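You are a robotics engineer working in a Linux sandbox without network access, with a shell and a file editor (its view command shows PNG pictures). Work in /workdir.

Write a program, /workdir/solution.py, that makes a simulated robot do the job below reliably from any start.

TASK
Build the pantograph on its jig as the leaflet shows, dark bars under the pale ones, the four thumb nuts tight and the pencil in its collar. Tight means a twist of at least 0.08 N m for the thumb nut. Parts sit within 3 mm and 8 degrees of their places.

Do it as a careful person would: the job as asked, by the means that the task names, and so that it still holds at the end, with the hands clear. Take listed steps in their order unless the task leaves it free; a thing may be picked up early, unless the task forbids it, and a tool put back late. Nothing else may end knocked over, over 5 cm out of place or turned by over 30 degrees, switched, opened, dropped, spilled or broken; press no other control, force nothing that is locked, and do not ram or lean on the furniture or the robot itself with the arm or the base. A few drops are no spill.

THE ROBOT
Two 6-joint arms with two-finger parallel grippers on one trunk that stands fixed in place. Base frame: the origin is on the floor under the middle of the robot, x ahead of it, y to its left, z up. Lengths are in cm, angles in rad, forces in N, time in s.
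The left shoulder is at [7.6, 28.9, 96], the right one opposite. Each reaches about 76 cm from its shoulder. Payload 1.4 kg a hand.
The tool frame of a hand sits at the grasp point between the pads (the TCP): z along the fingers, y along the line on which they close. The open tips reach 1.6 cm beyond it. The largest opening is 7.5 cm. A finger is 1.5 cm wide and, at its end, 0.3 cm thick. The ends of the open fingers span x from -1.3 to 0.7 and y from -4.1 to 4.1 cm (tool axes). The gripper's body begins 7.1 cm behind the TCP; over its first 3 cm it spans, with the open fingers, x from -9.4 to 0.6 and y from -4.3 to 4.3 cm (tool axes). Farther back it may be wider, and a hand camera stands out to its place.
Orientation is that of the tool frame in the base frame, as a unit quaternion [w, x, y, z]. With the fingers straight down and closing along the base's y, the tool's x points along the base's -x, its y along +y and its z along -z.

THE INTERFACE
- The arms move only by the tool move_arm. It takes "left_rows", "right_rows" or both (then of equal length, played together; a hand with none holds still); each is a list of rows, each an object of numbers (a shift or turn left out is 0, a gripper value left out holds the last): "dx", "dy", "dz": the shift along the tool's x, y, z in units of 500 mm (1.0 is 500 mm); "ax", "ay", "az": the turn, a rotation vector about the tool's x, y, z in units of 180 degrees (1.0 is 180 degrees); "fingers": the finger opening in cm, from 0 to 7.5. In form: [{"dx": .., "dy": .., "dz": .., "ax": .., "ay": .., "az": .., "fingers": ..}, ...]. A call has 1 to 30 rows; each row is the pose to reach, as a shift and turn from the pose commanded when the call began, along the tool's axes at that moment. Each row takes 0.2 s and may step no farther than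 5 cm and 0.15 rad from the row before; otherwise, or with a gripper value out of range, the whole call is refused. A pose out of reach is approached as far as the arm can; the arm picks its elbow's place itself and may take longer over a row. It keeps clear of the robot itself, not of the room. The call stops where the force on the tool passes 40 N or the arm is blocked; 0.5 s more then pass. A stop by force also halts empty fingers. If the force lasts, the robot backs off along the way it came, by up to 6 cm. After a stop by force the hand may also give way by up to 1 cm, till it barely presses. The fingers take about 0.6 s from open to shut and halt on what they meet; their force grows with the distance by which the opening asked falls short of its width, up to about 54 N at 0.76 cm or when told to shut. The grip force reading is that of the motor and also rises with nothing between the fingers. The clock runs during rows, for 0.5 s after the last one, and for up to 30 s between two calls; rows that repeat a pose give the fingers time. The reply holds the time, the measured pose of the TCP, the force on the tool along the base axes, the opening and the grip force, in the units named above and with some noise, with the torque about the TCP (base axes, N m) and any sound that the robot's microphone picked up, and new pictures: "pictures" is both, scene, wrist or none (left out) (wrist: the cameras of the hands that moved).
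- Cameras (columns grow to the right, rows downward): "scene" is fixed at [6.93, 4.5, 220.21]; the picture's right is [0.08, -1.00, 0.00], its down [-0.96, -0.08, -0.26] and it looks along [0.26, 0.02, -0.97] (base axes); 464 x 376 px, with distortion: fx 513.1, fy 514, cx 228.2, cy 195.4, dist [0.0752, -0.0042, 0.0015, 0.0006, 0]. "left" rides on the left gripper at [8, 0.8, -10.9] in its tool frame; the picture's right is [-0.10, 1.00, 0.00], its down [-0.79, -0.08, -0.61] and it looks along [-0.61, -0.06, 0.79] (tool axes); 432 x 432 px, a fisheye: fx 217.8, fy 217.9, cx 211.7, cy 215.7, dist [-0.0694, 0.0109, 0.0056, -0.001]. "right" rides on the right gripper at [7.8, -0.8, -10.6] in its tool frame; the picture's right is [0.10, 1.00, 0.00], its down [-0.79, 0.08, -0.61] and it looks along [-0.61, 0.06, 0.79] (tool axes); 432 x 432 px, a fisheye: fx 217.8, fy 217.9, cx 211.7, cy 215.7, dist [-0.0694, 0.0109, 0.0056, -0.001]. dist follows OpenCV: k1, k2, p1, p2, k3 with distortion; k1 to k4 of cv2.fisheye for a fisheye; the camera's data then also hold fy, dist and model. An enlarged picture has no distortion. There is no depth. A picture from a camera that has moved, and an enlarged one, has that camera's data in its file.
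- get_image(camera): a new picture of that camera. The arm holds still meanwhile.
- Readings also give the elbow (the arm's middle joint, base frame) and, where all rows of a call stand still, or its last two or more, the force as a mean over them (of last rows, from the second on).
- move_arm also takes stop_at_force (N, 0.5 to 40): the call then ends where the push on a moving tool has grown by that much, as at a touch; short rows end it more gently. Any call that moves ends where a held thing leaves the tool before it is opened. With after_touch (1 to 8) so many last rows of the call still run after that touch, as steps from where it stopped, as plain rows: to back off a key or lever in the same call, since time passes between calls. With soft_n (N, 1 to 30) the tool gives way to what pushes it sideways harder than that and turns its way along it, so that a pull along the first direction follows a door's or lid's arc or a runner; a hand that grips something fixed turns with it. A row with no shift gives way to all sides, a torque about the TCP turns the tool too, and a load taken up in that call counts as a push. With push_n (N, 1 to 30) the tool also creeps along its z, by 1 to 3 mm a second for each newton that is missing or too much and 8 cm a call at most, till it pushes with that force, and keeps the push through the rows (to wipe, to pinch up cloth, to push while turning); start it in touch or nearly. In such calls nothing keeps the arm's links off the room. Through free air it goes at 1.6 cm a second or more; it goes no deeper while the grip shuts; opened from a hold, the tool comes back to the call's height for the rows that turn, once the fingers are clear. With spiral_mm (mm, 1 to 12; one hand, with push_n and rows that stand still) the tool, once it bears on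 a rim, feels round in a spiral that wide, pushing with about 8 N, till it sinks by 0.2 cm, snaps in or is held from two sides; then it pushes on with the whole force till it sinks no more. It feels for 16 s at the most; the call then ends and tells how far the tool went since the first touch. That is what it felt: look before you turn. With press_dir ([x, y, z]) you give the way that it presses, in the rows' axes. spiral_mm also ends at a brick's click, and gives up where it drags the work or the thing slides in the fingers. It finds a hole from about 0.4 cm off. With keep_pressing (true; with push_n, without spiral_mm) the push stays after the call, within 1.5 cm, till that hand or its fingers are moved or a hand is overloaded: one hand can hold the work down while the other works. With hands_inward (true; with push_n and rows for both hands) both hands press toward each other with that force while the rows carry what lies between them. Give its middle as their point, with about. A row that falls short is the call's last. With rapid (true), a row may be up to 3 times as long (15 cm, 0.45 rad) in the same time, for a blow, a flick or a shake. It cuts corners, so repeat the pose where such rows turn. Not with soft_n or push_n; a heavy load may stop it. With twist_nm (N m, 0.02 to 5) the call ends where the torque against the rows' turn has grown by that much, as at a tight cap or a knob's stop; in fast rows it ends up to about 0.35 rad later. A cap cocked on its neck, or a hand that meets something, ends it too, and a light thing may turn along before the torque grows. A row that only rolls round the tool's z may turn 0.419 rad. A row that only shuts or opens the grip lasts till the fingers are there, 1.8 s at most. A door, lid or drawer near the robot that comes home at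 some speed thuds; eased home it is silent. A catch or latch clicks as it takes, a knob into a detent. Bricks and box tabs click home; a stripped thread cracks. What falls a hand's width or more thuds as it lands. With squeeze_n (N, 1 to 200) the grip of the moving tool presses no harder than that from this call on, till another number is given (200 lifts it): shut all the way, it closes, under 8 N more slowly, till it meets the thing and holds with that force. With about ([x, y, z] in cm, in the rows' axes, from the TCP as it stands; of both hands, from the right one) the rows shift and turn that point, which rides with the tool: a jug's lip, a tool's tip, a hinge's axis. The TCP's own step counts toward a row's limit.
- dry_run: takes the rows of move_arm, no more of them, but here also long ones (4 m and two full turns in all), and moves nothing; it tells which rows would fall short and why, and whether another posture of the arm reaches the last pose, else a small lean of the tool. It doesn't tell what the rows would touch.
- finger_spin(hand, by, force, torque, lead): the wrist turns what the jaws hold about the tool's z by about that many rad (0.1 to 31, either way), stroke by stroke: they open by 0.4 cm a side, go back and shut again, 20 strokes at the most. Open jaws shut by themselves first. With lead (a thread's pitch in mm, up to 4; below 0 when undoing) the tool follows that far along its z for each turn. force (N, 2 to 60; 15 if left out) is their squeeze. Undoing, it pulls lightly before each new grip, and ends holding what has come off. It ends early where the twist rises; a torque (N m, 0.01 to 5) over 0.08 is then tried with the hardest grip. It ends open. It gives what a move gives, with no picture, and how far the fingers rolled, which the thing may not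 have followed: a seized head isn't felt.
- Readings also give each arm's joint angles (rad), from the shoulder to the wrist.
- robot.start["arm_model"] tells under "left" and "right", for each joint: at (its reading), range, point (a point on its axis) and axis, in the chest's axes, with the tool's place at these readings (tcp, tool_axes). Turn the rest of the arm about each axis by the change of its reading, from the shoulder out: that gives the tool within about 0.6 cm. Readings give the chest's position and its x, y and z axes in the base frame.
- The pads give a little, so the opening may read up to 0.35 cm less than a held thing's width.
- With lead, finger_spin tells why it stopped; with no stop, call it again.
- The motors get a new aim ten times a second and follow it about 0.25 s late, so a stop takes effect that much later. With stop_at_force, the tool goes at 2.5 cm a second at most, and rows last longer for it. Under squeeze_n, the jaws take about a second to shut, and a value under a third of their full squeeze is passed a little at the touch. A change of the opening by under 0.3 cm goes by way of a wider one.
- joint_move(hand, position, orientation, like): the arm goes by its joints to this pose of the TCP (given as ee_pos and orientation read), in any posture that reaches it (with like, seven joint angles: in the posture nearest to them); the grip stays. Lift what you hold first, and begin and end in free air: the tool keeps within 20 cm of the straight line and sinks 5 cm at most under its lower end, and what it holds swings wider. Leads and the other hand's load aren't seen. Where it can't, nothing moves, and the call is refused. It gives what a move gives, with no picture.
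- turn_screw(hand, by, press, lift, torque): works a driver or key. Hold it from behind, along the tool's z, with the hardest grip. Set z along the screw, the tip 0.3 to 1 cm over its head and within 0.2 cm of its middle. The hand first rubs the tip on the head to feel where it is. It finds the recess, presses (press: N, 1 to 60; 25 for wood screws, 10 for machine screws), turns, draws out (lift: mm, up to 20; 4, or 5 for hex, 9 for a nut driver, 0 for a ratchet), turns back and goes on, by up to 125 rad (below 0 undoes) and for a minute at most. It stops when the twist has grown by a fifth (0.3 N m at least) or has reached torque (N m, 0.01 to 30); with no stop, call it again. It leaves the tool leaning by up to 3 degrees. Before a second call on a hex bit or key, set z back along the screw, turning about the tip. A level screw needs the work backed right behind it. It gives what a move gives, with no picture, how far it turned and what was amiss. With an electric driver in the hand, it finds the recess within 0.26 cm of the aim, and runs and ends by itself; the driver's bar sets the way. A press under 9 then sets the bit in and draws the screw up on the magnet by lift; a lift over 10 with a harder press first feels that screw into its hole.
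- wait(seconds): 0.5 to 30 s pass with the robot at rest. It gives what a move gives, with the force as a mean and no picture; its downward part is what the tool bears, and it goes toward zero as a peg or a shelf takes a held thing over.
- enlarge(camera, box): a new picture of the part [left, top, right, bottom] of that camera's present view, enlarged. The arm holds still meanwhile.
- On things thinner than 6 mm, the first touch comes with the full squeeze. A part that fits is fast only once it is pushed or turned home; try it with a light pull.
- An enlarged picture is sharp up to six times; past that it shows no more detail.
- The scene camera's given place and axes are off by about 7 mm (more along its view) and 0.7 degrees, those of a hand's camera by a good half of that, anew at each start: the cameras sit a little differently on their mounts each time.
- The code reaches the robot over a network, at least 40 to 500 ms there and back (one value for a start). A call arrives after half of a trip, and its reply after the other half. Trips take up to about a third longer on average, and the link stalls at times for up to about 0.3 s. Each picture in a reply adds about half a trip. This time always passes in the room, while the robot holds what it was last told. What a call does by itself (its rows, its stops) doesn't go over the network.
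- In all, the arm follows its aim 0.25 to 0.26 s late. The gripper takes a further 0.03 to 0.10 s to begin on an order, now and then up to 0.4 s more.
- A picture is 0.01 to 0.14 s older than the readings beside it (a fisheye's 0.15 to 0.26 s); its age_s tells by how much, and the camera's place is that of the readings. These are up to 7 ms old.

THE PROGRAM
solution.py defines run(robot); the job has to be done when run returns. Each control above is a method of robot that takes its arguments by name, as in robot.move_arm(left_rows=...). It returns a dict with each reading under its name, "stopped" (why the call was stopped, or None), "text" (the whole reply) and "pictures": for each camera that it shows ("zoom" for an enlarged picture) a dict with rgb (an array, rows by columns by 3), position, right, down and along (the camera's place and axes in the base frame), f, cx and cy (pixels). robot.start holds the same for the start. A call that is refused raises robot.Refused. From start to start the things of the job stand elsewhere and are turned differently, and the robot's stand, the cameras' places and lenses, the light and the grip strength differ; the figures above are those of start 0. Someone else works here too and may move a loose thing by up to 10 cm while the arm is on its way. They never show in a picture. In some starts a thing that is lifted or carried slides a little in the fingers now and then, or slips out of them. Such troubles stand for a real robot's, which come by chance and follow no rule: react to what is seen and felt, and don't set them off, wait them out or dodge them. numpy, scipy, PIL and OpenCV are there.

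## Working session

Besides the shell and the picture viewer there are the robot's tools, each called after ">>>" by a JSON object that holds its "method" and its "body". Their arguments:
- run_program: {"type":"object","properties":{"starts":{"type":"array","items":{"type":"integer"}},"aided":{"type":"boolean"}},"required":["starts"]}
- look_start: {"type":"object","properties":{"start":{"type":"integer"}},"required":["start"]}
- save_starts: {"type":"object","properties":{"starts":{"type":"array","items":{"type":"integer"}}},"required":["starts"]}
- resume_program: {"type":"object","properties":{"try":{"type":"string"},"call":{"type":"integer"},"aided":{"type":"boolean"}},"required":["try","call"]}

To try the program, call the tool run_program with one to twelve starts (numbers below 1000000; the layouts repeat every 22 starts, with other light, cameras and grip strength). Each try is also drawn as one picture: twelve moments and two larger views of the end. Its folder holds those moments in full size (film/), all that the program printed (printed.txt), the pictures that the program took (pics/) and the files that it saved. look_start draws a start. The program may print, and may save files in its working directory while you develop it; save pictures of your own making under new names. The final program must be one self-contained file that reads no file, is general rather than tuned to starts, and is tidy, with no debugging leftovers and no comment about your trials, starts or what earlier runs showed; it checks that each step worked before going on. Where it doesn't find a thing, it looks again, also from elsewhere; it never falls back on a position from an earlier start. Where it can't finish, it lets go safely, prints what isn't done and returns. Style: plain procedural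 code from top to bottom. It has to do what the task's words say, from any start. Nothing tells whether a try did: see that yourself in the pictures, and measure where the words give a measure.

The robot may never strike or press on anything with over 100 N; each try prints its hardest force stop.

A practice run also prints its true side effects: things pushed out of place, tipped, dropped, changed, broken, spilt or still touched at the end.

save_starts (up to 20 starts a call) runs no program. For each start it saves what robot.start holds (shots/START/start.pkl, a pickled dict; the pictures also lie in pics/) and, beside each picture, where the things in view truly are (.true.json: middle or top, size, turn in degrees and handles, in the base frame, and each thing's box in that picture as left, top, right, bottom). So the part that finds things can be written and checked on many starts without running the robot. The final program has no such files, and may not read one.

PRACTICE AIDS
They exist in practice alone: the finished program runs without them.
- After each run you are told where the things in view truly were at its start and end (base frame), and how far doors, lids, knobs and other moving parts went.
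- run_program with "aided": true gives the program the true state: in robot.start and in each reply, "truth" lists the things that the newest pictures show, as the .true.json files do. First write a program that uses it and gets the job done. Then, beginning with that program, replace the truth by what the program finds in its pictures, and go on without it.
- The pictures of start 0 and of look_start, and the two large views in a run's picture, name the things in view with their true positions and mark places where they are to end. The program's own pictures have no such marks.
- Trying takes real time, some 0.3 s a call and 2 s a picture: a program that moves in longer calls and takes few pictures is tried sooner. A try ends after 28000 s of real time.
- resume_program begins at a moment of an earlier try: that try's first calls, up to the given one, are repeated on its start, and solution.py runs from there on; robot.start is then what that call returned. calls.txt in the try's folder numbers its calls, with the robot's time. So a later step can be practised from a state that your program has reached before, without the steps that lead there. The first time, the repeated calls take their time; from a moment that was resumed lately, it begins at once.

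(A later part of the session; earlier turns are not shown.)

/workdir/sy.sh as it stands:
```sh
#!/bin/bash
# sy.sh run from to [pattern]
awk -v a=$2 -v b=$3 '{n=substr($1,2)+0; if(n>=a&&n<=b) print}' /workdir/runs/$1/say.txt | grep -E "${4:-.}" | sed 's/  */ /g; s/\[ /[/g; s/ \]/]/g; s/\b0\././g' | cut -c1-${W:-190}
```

>>> {"method": "run_program", "body": {"starts": [171,127,193,172,150,163,169], "aided": true}}

```text
start 171: the program ran to its end; ended at 203 s after 108 calls; force stops 0; side effects: none; picture: runs/024_start171/film.png
truly, at the start (base frame, cm): pantograph jig middle [52.4, -14.5, 76.5], turned -91.0 degrees; pivot post middle [38.1, -23.2, 76.3], turned -94.0 degrees; pivot post middle [57.2, -47.7, 76.3], turned 145.0 degrees; pivot post middle [68.7, -26.2, 76.3], turned -48.0 degrees; pivot post middle [42.4, -47.6, 76.3], turned -146.0 degrees; long dark bar middle [55.6, 20.5, 75.7], turned 24.0 degrees; short dark bar middle [51.6, 29.6, 75.7], turned 24.0 degrees; short pale bar middle [57.6, 15.9, 75.7], turned 24.0 degrees; long pale bar middle [53.6, 25.0, 76.4], turned 24.0 degrees; red pencil stub middle [66.6, -39.7, 78.7], turned 100.0 degrees; thumb nut middle [36.2, -17.2, 74.7], turned 1.0 degrees; thumb nut middle [53.6, -38.4, 74.7], turned -147.0 degrees; thumb nut middle [74.4, -38.0, 74.7], turned -179.0 degrees; thumb nut middle [65.0, -48.4, 74.7], turned -125.0 degrees; address label middle [59.2, 44.5, 81.5], turned -90.0 degrees; bar rest middle [54.6, 22.8, 74.7], turned -66.0 degrees
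truly, at the end (base frame, cm): pantograph jig middle [52.4, -14.5, 76.5], turned -91.0 degrees; pivot post middle [38.1, -23.2, 76.3], turned -94.0 degrees; pivot post middle [57.2, -47.7, 76.3], turned 145.0 degrees; pivot post middle [68.7, -26.2, 76.3], turned -48.0 degrees; pivot post middle [42.4, -47.6, 76.3], turned -146.0 degrees; long dark bar middle [55.6, 20.5, 75.7], turned 24.0 degrees; short dark bar middle [51.6, 29.6, 75.7], turned 24.0 degrees; short pale bar middle [57.6, 15.9, 75.7], turned 24.0 degrees; long pale bar middle [53.6, 25.0, 76.4], turned 24.0 degrees; red pencil stub middle [66.0, -43.2, 78.7], turned 101.0 degrees; thumb nut middle [36.2, -17.2, 74.7], turned 1.0 degrees; thumb nut middle [53.6, -38.4, 74.7], turned -147.0 degrees; thumb nut middle [70.8, -43.9, 74.7], turned 153.0 degrees; thumb nut middle [65.0, -48.4, 74.7], turned -125.0 degrees; pencil block middle [66.1, -43.2, 76.0], turned 102.0 degrees; address label middle [59.2, 44.5, 81.5], turned -90.0 degrees
Trouble: nut 2 isn't where it was
ngs[n]['kind'], ('base',)))
                                            ~~~~~~^^^
KeyError: 'nut 2'

start 127: the program ran to its end; ended at 244 s after 118 calls; force stops 0; side effects: none; picture: runs/024_start127/film.png
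truly, at the start (base frame, cm): pantograph jig middle [52.4, -14.5, 76.5], turned -91.0 degrees; pivot post middle [38.1, -23.2, 76.3], turned -94.0 degrees; pivot post middle [57.2, -47.7, 76.3], turned 145.0 degrees; pivot post middle [68.7, -26.2, 76.3], turned -48.0 degrees; pivot post middle [42.4, -47.6, 76.3], turned -146.0 degrees; long dark bar middle [55.6, 20.5, 75.7], turned 24.0 degrees; short dark bar middle [51.6, 29.6, 75.7], turned 24.0 degrees; short pale bar middle [57.6, 15.9, 75.7], turned 24.0 degrees; long pale bar middle [53.6, 25.0, 76.4], turned 24.0 degrees; red pencil stub middle [66.6, -39.7, 78.7], turned 100.0 degrees; thumb nut middle [36.2, -17.2, 74.7], turned 1.0 degrees; thumb nut middle [53.6, -38.4, 74.7], turned -147.0 degrees; thumb nut middle [74.4, -38.0, 74.7], turned -179.0 degrees; thumb nut middle [65.0, -48.4, 74.7], turned -125.0 degrees; address label middle [59.2, 44.5, 81.5], turned -90.0 degrees; bar rest middle [54.6, 22.8, 74.7], turned -66.0 degrees
truly, at the end (base frame, cm): pantograph jig middle [52.4, -14.5, 76.5], turned -91.0 degrees; pivot post middle [38.1, -23.2, 76.3], turned -94.0 degrees; pivot post middle [57.2, -47.7, 76.3], turned 145.0 degrees; pivot post middle [68.7, -26.2, 76.3], turned -48.0 degrees; pivot post middle [37.0, -0.5, 76.3], turned -91.0 degrees; long dark bar middle [55.6, 20.5, 75.7], turned 24.0 degrees; short dark bar middle [51.6, 29.6, 75.7], turned 24.0 degrees; short pale bar middle [57.6, 15.9, 75.7], turned 24.0 degrees; long pale bar middle [53.6, 25.0, 76.4], turned 24.0 degrees; red pencil stub middle [65.7, -43.2, 78.7], turned 105.0 degrees; thumb nut middle [36.2, -17.2, 74.7], turned 1.0 degrees; thumb nut middle [53.6, -38.4, 74.7], turned -147.0 degrees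; thumb nut middle [43.8, -8.8, 76.7], turned -146.0 degrees; thumb nut middle [65.0, -48.4, 74.7], turned -125.0 degrees; address label middle [59.2, 44.5, 81.5], turned -90.0 degrees; bar rest middle [54.6, 22.8, 74.7], turned -66.0 degrees

start 193: the program ran to its end; ended at 220 s after 124 calls; force stops 0; side effects: none; picture: runs/024_start193/film.png
truly, at the start (base frame, cm): pantograph jig middle [52.4, -14.5, 76.5], turned -91.0 degrees; pivot post middle [38.1, -23.2, 76.3], turned -94.0 degrees; pivot post middle [57.2, -47.7, 76.3], turned 145.0 degrees; pivot post middle [68.7, -26.2, 76.3], turned -48.0 degrees; pivot post middle [42.4, -47.6, 76.3], turned -146.0 degrees; long dark bar middle [55.6, 20.5, 75.7], turned 24.0 degrees; short dark bar middle [51.6, 29.6, 75.7], turned 24.0 degrees; short pale bar middle [57.6, 15.9, 75.7], turned 24.0 degrees; long pale bar middle [53.6, 25.0, 76.4], turned 24.0 degrees; red pencil stub middle [66.6, -39.7, 78.7], turned 100.0 degrees; thumb nut middle [36.2, -17.2, 74.7], turned 1.0 degrees; thumb nut middle [53.6, -38.4, 74.7], turned -147.0 degrees; thumb nut middle [74.4, -38.0, 74.7], turned -179.0 degrees; thumb nut middle [65.0, -48.4, 74.7], turned -125.0 degrees; address label middle [59.2, 44.5, 81.5], turned -90.0 degrees; bar rest middle [54.6, 22.8, 74.7], turned -66.0 degrees
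truly, at the end (base frame, cm): pantograph jig middle [52.4, -14.5, 76.5], turned -91.0 degrees; pivot post middle [38.1, -23.2, 76.3], turned -94.0 degrees; pivot post middle [57.2, -47.7, 76.3], turned 145.0 degrees; pivot post middle [68.7, -26.2, 76.3], turned -48.0 degrees; pivot post middle [36.7, -0.5, 76.3], turned -90.0 degrees; long dark bar middle [55.6, 20.5, 75.7], turned 24.0 degrees; short dark bar middle [51.6, 29.6, 75.7], turned 24.0 degrees; short pale bar middle [57.6, 15.9, 75.7], turned 24.0 degrees; long pale bar middle [53.6, 25.0, 76.4], turned 24.0 degrees; red pencil stub middle [66.1, -43.3, 78.7], turned 100.0 degrees; thumb nut middle [36.2, -17.2, 74.7], turned 1.0 degrees; thumb nut middle [53.6, -38.4, 74.7], turned -147.0 degrees; thumb nut middle [45.0, -8.3, 76.7], turned -127.0 degrees; thumb nut middle [65.0, -48.4, 74.7], turned -125.0 degrees; address label middle [59.2, 44.5, 81.5], turned -90.0 degrees; bar rest middle [54.6, 22.8, 74.7], turned -66.0 degrees
Trouble: nut 2 can't be taken this way

start 172: the program ran to its end; ended at 260 s after 118 calls; force stops 0; side effects: none; picture: runs/024_start172/film.png
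truly, at the start (base frame, cm): pantograph jig middle [50.7, -3.0, 76.5], turned -90.0 degrees; pivot post middle [63.2, -30.6, 76.3], turned 132.0 degrees; pivot post middle [41.7, -27.2, 76.3], turned 141.0 degrees; pivot post middle [32.0, -36.8, 76.3], turned -144.0 degrees; pivot post middle [39.9, -37.6, 76.3], turned 40.0 degrees; long dark bar middle [51.3, 27.0, 75.7], turned -32.0 degrees; short dark bar middle [56.7, 35.4, 75.7], turned -32.0 degrees; short pale bar middle [48.6, 22.8, 75.7], turned -32.0 degrees; long pale bar middle [54.0, 31.2, 76.4], turned -32.0 degrees; red pencil stub middle [55.7, -31.1, 78.7], turned 115.0 degrees; thumb nut middle [35.2, 1.0, 74.7], turned -58.0 degrees; thumb nut middle [37.6, -25.8, 74.7], turned 88.0 degrees; thumb nut middle [75.5, -34.5, 74.7], turned -123.0 degrees; thumb nut middle [35.8, -7.5, 74.7], turned -161.0 degrees; pencil block middle [55.7, -31.2, 76.0], turned 115.0 degrees; bar rest middle [52.7, 29.1, 74.7], turned -122.0 degrees
truly, at the end (base frame, cm): pantograph jig middle [50.7, -3.0, 76.5], turned -90.0 degrees; pivot post middle [63.2, -30.6, 76.3], turned 132.0 degrees; pivot post middle [32.1, -1.5, 76.3], turned -91.0 degrees; pivot post middle [32.0, -36.8, 76.3], turned -144.0 degrees; pivot post middle [39.9, -37.6, 76.3], turned 40.0 degrees; long dark bar middle [51.3, 27.0, 75.7], turned -32.0 degrees; short dark bar middle [56.7, 35.4, 75.7], turned -32.0 degrees; short pale bar middle [48.6, 22.8, 75.7], turned -32.0 degrees; long pale bar middle [54.0, 31.2, 76.4], turned -32.0 degrees; red pencil stub middle [55.7, -31.1, 78.7], turned 115.0 degrees; thumb nut middle [35.2, 1.0, 74.7], turned -58.0 degrees; thumb nut middle [37.6, -25.8, 74.7], turned 88.0 degrees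; thumb nut middle [32.2, 8.3, 74.7], turned -44.0 degrees; thumb nut middle [35.8, -7.5, 74.7], turned -161.0 degrees; address label middle [54.2, 54.5, 81.5], turned -90.0 degrees; bar rest middle [52.7, 29.1, 74.7], turned -122.0 degrees

start 150: the program ran to its end; ended at 203 s after 117 calls; force stops 0; side effects: none; picture: runs/024_start150/film.png
truly, at the start (base frame, cm): pantograph jig middle [50.7, -3.0, 76.5], turned -90.0 degrees; pivot post middle [63.2, -30.6, 76.3], turned 132.0 degrees; pivot post middle [41.7, -27.2, 76.3], turned 141.0 degrees; pivot post middle [32.0, -36.8, 76.3], turned -144.0 degrees; pivot post middle [39.9, -37.6, 76.3], turned 40.0 degrees; long dark bar middle [51.3, 27.0, 75.7], turned -32.0 degrees; short dark bar middle [56.7, 35.4, 75.7], turned -32.0 degrees; short pale bar middle [48.6, 22.8, 75.7], turned -32.0 degrees; long pale bar middle [54.0, 31.2, 76.4], turned -32.0 degrees; red pencil stub middle [55.7, -31.1, 78.7], turned 115.0 degrees; thumb nut middle [35.2, 1.0, 74.7], turned -58.0 degrees; thumb nut middle [37.6, -25.8, 74.7], turned 88.0 degrees; thumb nut middle [75.5, -34.5, 74.7], turned -123.0 degrees; thumb nut middle [35.8, -7.5, 74.7], turned -161.0 degrees; address label middle [54.2, 54.5, 81.5], turned -90.0 degrees; pencil block middle [55.7, -31.2, 76.0], turned 115.0 degrees
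truly, at the end (base frame, cm): pantograph jig middle [50.7, -3.0, 76.5], turned -90.0 degrees; pivot post middle [63.2, -30.6, 76.3], turned 132.0 degrees; pivot post middle [31.2, 0.4, 76.3], turned -179.0 degrees; pivot post middle [32.0, -36.8, 76.3], turned -144.0 degrees; pivot post middle [39.9, -37.6, 76.3], turned 40.0 degrees; long dark bar middle [51.3, 27.0, 75.7], turned -32.0 degrees; short dark bar middle [56.7, 35.4, 75.7], turned -32.0 degrees; short pale bar middle [48.6, 22.8, 75.7], turned -32.0 degrees; long pale bar middle [54.0, 31.2, 76.4], turned -32.0 degrees; red pencil stub middle [55.7, -31.1, 78.7], turned 115.0 degrees; thumb nut middle [35.2, 1.0, 74.7], turned -58.0 degrees; thumb nut middle [37.6, -25.8, 74.7], turned 88.0 degrees; thumb nut middle [32.7, 8.5, 74.7], turned -76.0 degrees; thumb nut middle [35.8, -7.5, 74.7], turned -161.0 degrees; address label middle [54.2, 54.5, 81.5], turned -90.0 degrees; bar rest middle [52.7, 29.1, 74.7], turned -122.0 degrees

start 163: the program ran to its end; ended at 222 s after 108 calls; force stops 0; side effects: none; picture: runs/024_start163/film.png
truly, at the start (base frame, cm): pantograph jig middle [45.7, -3.0, 76.5], turned -90.0 degrees; pivot post middle [28.1, -28.2, 76.3], turned -139.0 degrees; pivot post middle [45.7, -32.6, 76.3], turned 20.0 degrees; pivot post middle [40.4, -29.1, 76.3], turned 139.0 degrees; pivot post middle [47.1, -28.5, 76.3], turned -90.0 degrees; long dark bar middle [44.4, 25.1, 75.7], turned -7.0 degrees; short dark bar middle [45.6, 35.1, 75.7], turned -7.0 degrees; short pale bar middle [43.8, 20.2, 75.7], turned -7.0 degrees; long pale bar middle [50.4, 42.2, 75.0], turned -168.0 degrees; red pencil stub middle [62.9, -29.0, 78.7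], turned 81.0 degrees; thumb nut middle [30.5, -36.2, 74.7], turned -47.0 degrees; thumb nut middle [36.0, -32.4, 74.7], turned -171.0 degrees; thumb nut middle [50.5, -37.2, 74.7], turned -177.0 degrees; thumb nut middle [53.5, -25.0, 74.7], turned -11.0 degrees; bar rest middle [44.7, 27.6, 74.7], turned -97.0 degrees; pencil block middle [62.9, -29.1, 76.0], turned 81.0 degrees
truly, at the end (base frame, cm): pantograph jig middle [45.7, -3.0, 76.5], turned -90.0 degrees; pivot post middle [28.1, -28.2, 76.3], turned -139.0 degrees; pivot post middle [27.2, 2.7, 76.3], turned 90.0 degrees; pivot post middle [40.4, -29.1, 76.3], turned 139.0 degrees; pivot post middle [47.1, -28.5, 76.3], turned -90.0 degrees; long dark bar middle [44.4, 25.1, 75.7], turned -7.0 degrees; short dark bar middle [45.6, 35.1, 75.7], turned -7.0 degrees; short pale bar middle [43.8, 20.2, 75.7], turned -7.0 degrees; long pale bar middle [50.4, 42.2, 75.0], turned -168.0 degrees; red pencil stub middle [62.9, -29.0, 78.7], turned 81.0 degrees; thumb nut middle [30.5, -36.2, 74.7], turned -47.0 degrees; thumb nut middle [36.0, -32.4, 74.7], turned -171.0 degrees; thumb nut middle [50.5, -37.2, 74.7], turned -177.0 degrees; thumb nut middle [30.1, 0.1, 74.7], turned 52.0 degrees; bar rest middle [44.7, 27.6, 74.7], turned -97.0 degrees; address label middle [49.2, 54.5, 81.5], turned -90.0 degrees

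start 169: the program ran to its end; ended at 204 s after 105 calls; force stops 0; side effects: none; picture: runs/024_start169/film.png
truly, at the start (base frame, cm): pantograph jig middle [55.7, 7.0, 76.5], turned -90.0 degrees; pivot post middle [40.2, 10.8, 76.3], turned 36.0 degrees; pivot post middle [47.6, -23.9, 76.3], turned 81.0 degrees; pivot post middle [50.9, -20.1, 76.3], turned -113.0 degrees; pivot post middle [42.0, -18.2, 76.3], turned -62.0 degrees; long dark bar middle [53.6, 39.2, 75.7], turned 11.0 degrees; short dark bar middle [51.8, 49.0, 75.7], turned 11.0 degrees; short pale bar middle [54.5, 34.3, 75.7], turned 11.0 degrees; long pale bar middle [52.7, 44.1, 76.4], turned 11.0 degrees; red pencil stub middle [61.2, -15.8, 78.7], turned 96.0 degrees; thumb nut middle [70.5, -23.5, 74.7], turned 66.0 degrees; thumb nut middle [72.7, -18.4, 74.7], turned 59.0 degrees; thumb nut middle [55.7, -18.5, 74.7], turned 18.0 degrees; thumb nut middle [40.6, 0.7, 74.7], turned 139.0 degrees; bar rest middle [53.1, 41.7, 74.7], turned -79.0 degrees
truly, at the end (base frame, cm): pantograph jig middle [55.7, 7.0, 76.5], turned -90.0 degrees; pivot post middle [36.7, 0.2, 76.3], turned 90.0 degrees; pivot post middle [47.6, -23.9, 76.3], turned 81.0 degrees; pivot post middle [50.9, -20.1, 76.3], turned -113.0 degrees; pivot post middle [42.0, -18.2, 76.3], turned -62.0 degrees; long dark bar middle [53.6, 39.2, 75.7], turned 11.0 degrees; short dark bar middle [51.8, 49.0, 75.7], turned 11.0 degrees; short pale bar middle [54.5, 34.3, 75.7], turned 11.0 degrees; long pale bar middle [52.7, 44.1, 76.4], turned 11.0 degrees; red pencil stub middle [61.2, -15.8, 78.7], turned 96.0 degrees; thumb nut middle [70.5, -23.5, 74.7], turned 66.0 degrees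; thumb nut middle [37.4, 4.8, 74.7], turned 73.0 degrees; thumb nut middle [55.7, -18.5, 74.7], turned 18.0 degrees; thumb nut middle [40.6, 0.7, 74.7], turned 139.0 degrees; bar rest middle [53.1, 41.7, 74.7], turned -79.0 degrees
```

```bash
cd /workdir; for s in 171 127 193 172 150 163 169; do echo == $s; W=150 ./sy.sh 024_start$s 0 200 "PLAN|TROUBLE|REST|BLOCK" ; done; cat tmp/t8.txt | sort -n; W=160 ./sy.sh 024_start171 80 110 "ident|nut 2"
```

```text
== 171
[58 81s] PLAN nut 2 ('nut 2', 'left', 0) inf inf .0
[66 112s] BLOCK [-.368 -3.481 -.] lag [-.3 .4 -.6 .2 -.5 -.4] F [-1.9, -.2, .8] w 4.05
[71 120s] PLAN nut 2 ('nut 2', 'right', 12) 8.6 5.1 53.0
[76 138s] TROUBLE nut 2 isn't where it was
== 127
[58 94s] PLAN nut 2 ('nut 2', 'left', 0) inf inf .0
[66 133s] BLOCK [-.342 -3.483 -.] lag [-.2 .7 -1.1 .4 -.3 -.1] F [-4.8, 2.5, -.1] w 4.03
[71 142s] PLAN nut 2 ('nut 2', 'right', 12) 9.5 6.0 53.0
[96 196s] PLAN post 3 ('post 3', 'right', 0) .3 .1 .0
[100 204s] REST post 3 True [-.056 -. -.001 .001 . -.003]
== 193
[58 78s] PLAN nut 2 ('nut 2', 'left', 0) inf inf .0
[66 109s] BLOCK [-.36 -3.481 -.] lag [-.2 .5 -.7 .3 -.4 -.3] F [-3.2, .2, .9] w 4.04
[71 117s] PLAN nut 2 ('nut 2', 'right', 23) 7.8 4.2 54.0
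[75 130s] TROUBLE nut 2 can't be taken this way
[80 139s] PLAN nut 2 ('nut 2', 'right', 12) 9.1 5.7 53.0
[103 183s] PLAN post 3 ('post 3', 'right', 0) .3 .1 .0
[107 190s] REST post 3 True [-.017 .002 -.001 . -. -.]
== 172
[72 154s] PLAN nut 3 ('nut 3', 'right', 18) 6.7 3.1 54.0
[95 207s] PLAN post 2 ('post 2', 'right', 1) .5 .0 8.0
[99 214s] REST post 2 True [-.047 -.01 -.001 .001 -.001 -.004]
== 150
[71 120s] PLAN nut 3 ('nut 3', 'right', 23) 6.9 3.2 54.0
[96 166s] PLAN post 2 ('post 2', 'right', 1) .5 .0 8.0
[100 172s] REST post 2 True [-.004 -.002 -.001 .001 -.001 -.006]
== 163
[61 105s] PLAN nut 0 ('nut 0', 'right', 1) .2 .0 8.0
[84 166s] PLAN post 1 ('post 1', 'right', 0) .7 .0 .0
[89 178s] REST post 1 True [-.009 .003 -.002 .001 . -.009]
== 169
[57 95s] PLAN nut 2 ('nut 2', 'right', 17) 4.9 1.4 53.0
[82 157s] PLAN post 3 ('post 3', 'left', 1) .4 .0 8.0
[87 169s] REST post 3 True [.012 -.016 -. -.001 -.001 .007]
0 R22:2 R16:1 R0:0 R28:3 | L8:0 L8:0 L0:1 L16:3>R8:1 | R22:1[r33,120] L8:0[l8,208] R8:0[r0,216] R8:0[r0,216] | R22:1 16s
1 R16:1 R8:1 R0:0 R0:0 | L0:0 L8:0 L0:1 L16:3>R0:1 | R16:1[r16,168] L8:0[l0,216] R0:0[r0,216] R0:0[r0,216] | R22:1 15s
2 R28:2 R16:1 R8:1 R51:5>R0:0 | R22:3 L0:3>R8:1 R28:3 L8:4>R8:1 | R28:2[r38,96] R16:1[r22,144] R16:1[r16,184] R33:3[r0,216] | R55:9 21s
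3 R16:1 R8:1 R0:0 R15:2 | L0:0 L8:0 L0:1 L22:4>R0:1 | R22:1[r16,168] L8:0[l0,216] L22:1[r0,216] R28:2[r0,216] | R8:0 19s
4 R22:2 R16:1 R49:5>R0:0 R46:4>R0:0 | L8:0 L8:1 L0:1 L0:3>R0:0 | R22:1[r33,120] R16:1[l8,208] R8:1[r0,216] R22:1[r0,216] | R8:0 28s
5 L8:0 L0:0 L33:3 R46:4>L0:0 | L0:1 L16:1 L0:0 L0:6>R22:3 | L8:0[l8,208] L0:0[l0,216] L8:0[l0,216] L22:1[l0,224] | L38:4 23s
6 R28:2 R16:1 R0:0 R46:4>R0:0 | L8:0 L8:1 L0:1 L0:3>R0:0 | R22:1[r33,120] L8:0[l8,208] R8:0[r0,216] R33:3[r0,216] | R16:1 24s
7 R0:0 R0:1 R22:2 R28:3 | L8:0 L8:0 L15:3 L0:1 | R0:0[r0,216] R0:0[r0,216] R16:1[l0,216] R15:2[r8,208] | R38:4 15s
8 L8:0 L0:0 L16:2 L28:2 | L0:1 L16:2 L0:0 L8:6>R22:3 | L8:0[l8,208] L28:2[l0,216] L28:2[l0,216] L28:2[l0,224] | L16:1 16s
9 R22:2 R16:2 R0:1 R0:0 | L8:0 L8:0 L0:1 L0:9>R15:7>R0:1 | R22:1[r33,120] R16:1[l8,208] R8:0[r0,216] R8:1[r0,216] | R28:2 19s
10 R22:2 R16:1 R28:3 R33:4 | L8:0 L8:0 L0:1 L0:3>R0:0 | R22:1[r33,120] L8:0[l8,208] R8:0[r0,216] R8:1[r0,216] | R8:0 16s
11 R8:0 R8:1 R0:3>L16:1 R38:5 | L16:1 L16:1 L8:4>R16:2 L8:1 | R8:0[r8,208] R16:1[r16,176] R0:3>L16:1[l16,176] R33:4[r42,80] | R58:10 59s
12 R0:0 R0:0 R8:0 R16:1 | R22:4 L0:4>R8:1 R28:3 R22:3 | R0:0[r0,216] R8:0[r0,216] R22:2[r8,208] R33:3[r22,136] | R46:6 26s
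13 R0:0 R0:0 R8:1 R38:4>R8:0 | R16:3 L28:3 R16:1 R22:4 | R0:0[r0,224] R8:0[r0,216] R28:2[r0,216] R28:2[r8,208] | R28:2 53s
14 R22:2 R16:2 R28:2 R38:7>R0:0 | L8:0 L8:2 L0:1 L0:4>R8:0 | R22:1[r33,120] L8:0[l8,208] R8:0[r0,216] R33:3[r0,216] | R22:1 67s
15 L38:4 L16:1 R28:3 R28:3 | L8:1 L16:1 L8:1 L8:4>R16:2 | L38:4[l46,80] R22:3>L16:1[l22,136] R42:5[r38,104] R51:5>L8:0[l8,208] | R28:2 194s
16 R38:4 R28:3 R16:1 R8:0 | L16:2 L33:3 L28:5>R16:1 L8:4>R8:1 | R38:4[r46,80] R28:2[r38,96] R16:1[r22,144] R8:0[r8,208] | R46:6 101s
17 R28:2 R16:1 R8:0 R46:5>R0:0 | L22:2 L8:3>R0:1 L16:3>R8:0 L0:3>R8:1 | R28:2[r38,112] R16:1[r22,136] R33:4[r8,208] L0:inf@74,-38[r0,216] | R38:4 26s
18 R33:4 R28:3 R8:0 R33:5>R8:0 | L8:1 L16:1 L0:2 L8:3>R8:1 | R33:3[r42,96] L16:1[l16,136] R8:1[r8,208] R55:6>R8:0[r0,216] | R16:1 59s
19 R8:0 R0:0 R16:1 R22:2 | L16:1 L16:1 L0:3>R8:0 L0:2 | R8:0[r0,216] R8:0[r0,216] R16:1[l8,208] R28:2[r33,136] | R42:5 17s
20 L8:0 L0:0 L22:1 L28:2 | L0:1 L8:2 L0:0 L0:1 | L8:0[l8,208] L8:0[l0,216] L8:0[l0,216] L8:1[l0,224] | R22:1 15s
21 R22:2 R16:1 R16:2 R38:4>R0:0 | L8:0 L8:0 L0:1 L0:3>R0:0 | R22:1[r33,120] R16:1[l8,208] R28:2[r0,216] R28:2[r0,216] | R0:0 22s
```

```bash
cd /workdir; ls; wc src/*; cat mk.sh; cat dev_tail.py; cat smoke.py
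```

```text
calls.py
dev_tail.py
e1.py
e2.py
e3.py
e4.py
e5.py
e6.py
e7.py
e8.py
e9.py
ed.py
exp_head.py
geo.py
lib.py
meas.py
mk.sh
mont.py
ov.py
p1.py
pics
rp.py
runs
shots
smoke.py
solution.py
src
start0
sy.sh
t1.py
t10.py
t11.py
t12.py
t13.py
t13b.py
t13c.py
t14.py
t15.py
t16.py
t17.py
t18.py
t19.py
t2.py
t20.py
t21.py
t22.py
t23.py
t24.py
t25.py
t26.py
t27.py
t28.py
t29.py
t3.py
t30.py
t31.py
t32.py
t33.py
t34.py
t35.py
t36.py
t37.py
t38.py
t39.py
t4.py
t40.py
t41.py
t42.py
t43.py
t44.py
t45.py
t46.py
t47.py
t48.py
t49.py
t5.py
t50.py
t51.py
t52.py
t53.py
t54.py
t6.py
t7.py
t8.py
t9.py
tmp
   44   276  1930 src/00_head.py
  152   660  4628 src/10_geometry.py
  166  1117  8864 src/20_shapes.py
  133  1108  7935 src/30_fit.py
  215  1242  9524 src/40_belief.py
  162  1061  7756 src/45_move.py
  129   782  5880 src/50_look.py
  234  1760 12593 src/55_find.py
  236  1845 12912 src/60_plan.py
  383  2268 18586 src/70_work.py
   88   377  3302 src/90_run.py
 1942 12496 93910 total
#!/bin/bash
# mk.sh [extra files]: dev build
cd /workdir; cat src/*.py "$@" dev_tail.py > solution.py; python3 -c "import solution"


# ================= DEV ONLY
import pickle, time, traceback, copy
np.set_printoptions(suppress=True, linewidth=220, precision=3)
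LOG = []; DEV_T = globals().get('DEV_T', 3100)
def say(*a): DEV['troubles'] = DEV.get('troubles', 0) + (str(a[0]) == 'TROUBLE'); print(f"[{DEV['n']} {DEV['t']:.0f}s]", *a, file=open('say.txt', 'a'))
DEV = dict(n=0, t=0, truth=[])
class Proxy:
    def __init__(s, r): s._r = r; s.start = r.start; s.Refused = r.Refused
    def __getattr__(s, name):
        def f(**kw):
            if DEV['t'] > DEV_T or DEV['n'] > 1350 or DEV.get('troubles', 0) > 12: raise RuntimeError('dev limit')
            r = getattr(s._r, name)(**kw); DEV['n'] += 1; DEV['t'] = r.get('t', DEV['t'])
            if r.get('truth'): DEV['truth'] = r['truth']
            for k, p in r['pictures'].items():
                p['id'] = f"{DEV['n']}_{k}"
            LOG.append(dict(k='call', n=DEV['n'], name=name, kw={k: (len(v) if 'rows' in k else v) for k, v in kw.items()}, r={k: v for k, v in r.items() if k != 'pictures'},
                            pics={p['id']: dict(p, rgb=cv2.imencode('.jpg', p['rgb'], [1, 97, cv2.IMWRITE_JPEG_SAMPLING_FACTOR, cv2.IMWRITE_JPEG_SAMPLING_FACTOR_444])[1]) for p in r['pictures'].values()}))
            if 'sound' in r['text'] or 'out of reach' in r['text']: say('NOTE', [x[:200] for x in r['text'].split('\n') if 'sound' in x or 'out of reach' in x])
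            if r.get('stopped'): say('STOPPED', name, r['stopped'])
            return r
        return f
_match, _observe, _send, _home_in, _learn, _identify, _patches = match, observe, send, home_in, learn, identify, patches
def match(hand, name, pics, moved=0.0):
    C = inv(where(hand + ' camera')); met, lesson = _match(hand, name, pics, moved); f = C @ where(name)
    scene = {o: (things[o]['kind'], arms[o]['opening'] if o in arms else None, C @ where(o)) for o in things if shape_of(o)}
    DEV.setdefault('m', []).append((lesson[0], dict(k='obs', n=DEV['n'], name=name, pics=[p.get('id') for p in pics], scene=scene, frame=f, doubt=lesson[1], found=f @ twist(lesson[2]), after=lesson[3], met=met, camera=inv(C))))
    return met, lesson
def learn(H, *a):
    DEV['H'] = H; _learn(H, *a)
def observe(hand, name, pics, *a, **k):
    DEV['m'] = []; seen = _observe(hand, name, pics, *a, **k)
    i = [j for j, m in enumerate(DEV['m']) if m[0] is DEV['H']][0] if seen else 0; l = DEV['m'][i][1]; v = untwist(inv(l['frame']) @ l['found']); l['T'] = where(name); LOG.append(l)
    say('  obs', hand[0], name, '' if seen else 'UNSEEN', 'STRAY%d' % i if i else '', 'met', np.round([m[1]['met'] for m in DEV['m']], 2), 'd', v[:3].round(2), np.degrees(v[3:]).round(1), f"chi {np.sqrt(v @ inv(l['doubt']) @ v):.1f} at", l['T'][:3, 3].round(2))
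    return seen
def identify(hand, name, kind, place, yaw):
    DEV['m'] = ms = []; ok = _identify(hand, name, kind, place, yaw)
    if not ok and ms: LOG.append(max((m[1] for m in ms), key=lambda l: l['met']))
    say('ident', hand[0], name, '|', kind, ok, place.round(1), np.sort(np.round([m[1]['met'] for m in ms], 2))[::-1][:3], *([where(name)[:3, 3].round(1), np.degrees([yaw_of(where(name)), np.pi - lean(where(name))]).round()] if ok else []), truth_near(kind.replace(' in block', ' stub'), place))
    return ok
def patches(hand, kind):
    out = _patches(hand, kind)
    if DEV.get('snap') != DEV['t']: DEV['snap'] = DEV['t']; snap(hand)
    return out
def snap(hand=None):
    LOG.append(dict(k='snap', n=DEV['n'], hand=hand, things=copy.deepcopy(things), arms=copy.deepcopy(arms), pics={k: p['id'] for k, p in cell['pictures'].items()},
        cell={k: (v.astype(np.float16) if k == 'table' else copy.deepcopy(v)) for k, v in cell.items() if k not in ('robot', 'pictures')}))
_mount, _tighten = mount, tighten
def tighten(step):
    snap(); _tighten(step)
def mount(step):
    snap(); _mount(step)
def send(hand, aims, *a, **k):
    q0, a0 = arms[hand]['joints'], arms[hand]['aim']; r = _send(hand, aims, *a, **k)
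    LOG.append(dict(k='send', n=DEV['n'], hand=hand, q0=q0, a0=a0, aims=aims, q=arms[hand]['joints'], T=where(hand), nudge=DEV.get('nudge'))); return r
def home_in(hand, goal, point, *a, **k):
    n = DEV['n']; e0 = miss(hand, goal, point)[0]; DEV['nudge'] = True; out = _home_in(hand, goal, point, *a, **k); DEV['nudge'] = False; e = miss(hand, goal, point)[0]
    say('  home', hand, DEV['n'] - n, 'nudges', f'{out:.1f}', 'from', e0[:3].round(2), 'to', e[:3].round(2), np.degrees(e[3:]).round(1)); return out
def truth_near(word, place):
    c = [t for t in DEV['truth'] if word in t['name']]
    if not c: return None
    t = min(c, key=lambda t: norm(np.array(t['centre']) - place)); return t['centre'][:2], t['foot_top_z'], t['yaw'], t['tilt']
def state(h): return f"lag {np.degrees(arms[h]['aim'] - arms[h]['joints']).round(1)} F {arms[h]['readings'][h + '_ft_force']} w {arms[h]['opening']}"
_run = run
def run(robot):
    t0 = time.time(); LOG.append(dict(k='start', n=0, start=robot.start))
    try: _run(Proxy(robot))
    except Exception: say(traceback.format_exc()); print(traceback.format_exc()[-100:])
    finally:
        say('wall', time.time() - t0, 'cpu', time.process_time())
        pickle.dump(LOG, open('log.pkl', 'wb'))
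# replays a logged run's replies for the first calls, to catch silly errors
import pickle,os,sys,cv2,runpy
L=pickle.load(open('/workdir/runs/016_start71/log.pkl','rb')); C=[l for l in L if l['k']=='call']
os.makedirs('/tmp/smoke',exist_ok=True); os.chdir('/tmp/smoke'); open('say.txt','w')
class Done(BaseException): pass
class R:
    start=L[0]['start']; n=0
    class Refused(Exception): pass
    def __getattr__(s,name):
        def f(**kw):
            c=C[R.n]; R.n+=1
            if c['name']!=name or R.n>int((sys.argv+[70])[1]): raise Done
            return dict(c['r'],pictures={k.split('_')[1]:dict(p,rgb=cv2.imdecode(p['rgb'],1)) for k,p in c['pics'].items()})
        return f
try: runpy.run_path('/workdir/solution.py')['run'](R())
except Done: print('smoke ok after',R.n,'calls')
else: print(open('say.txt').read()[-700:])
```

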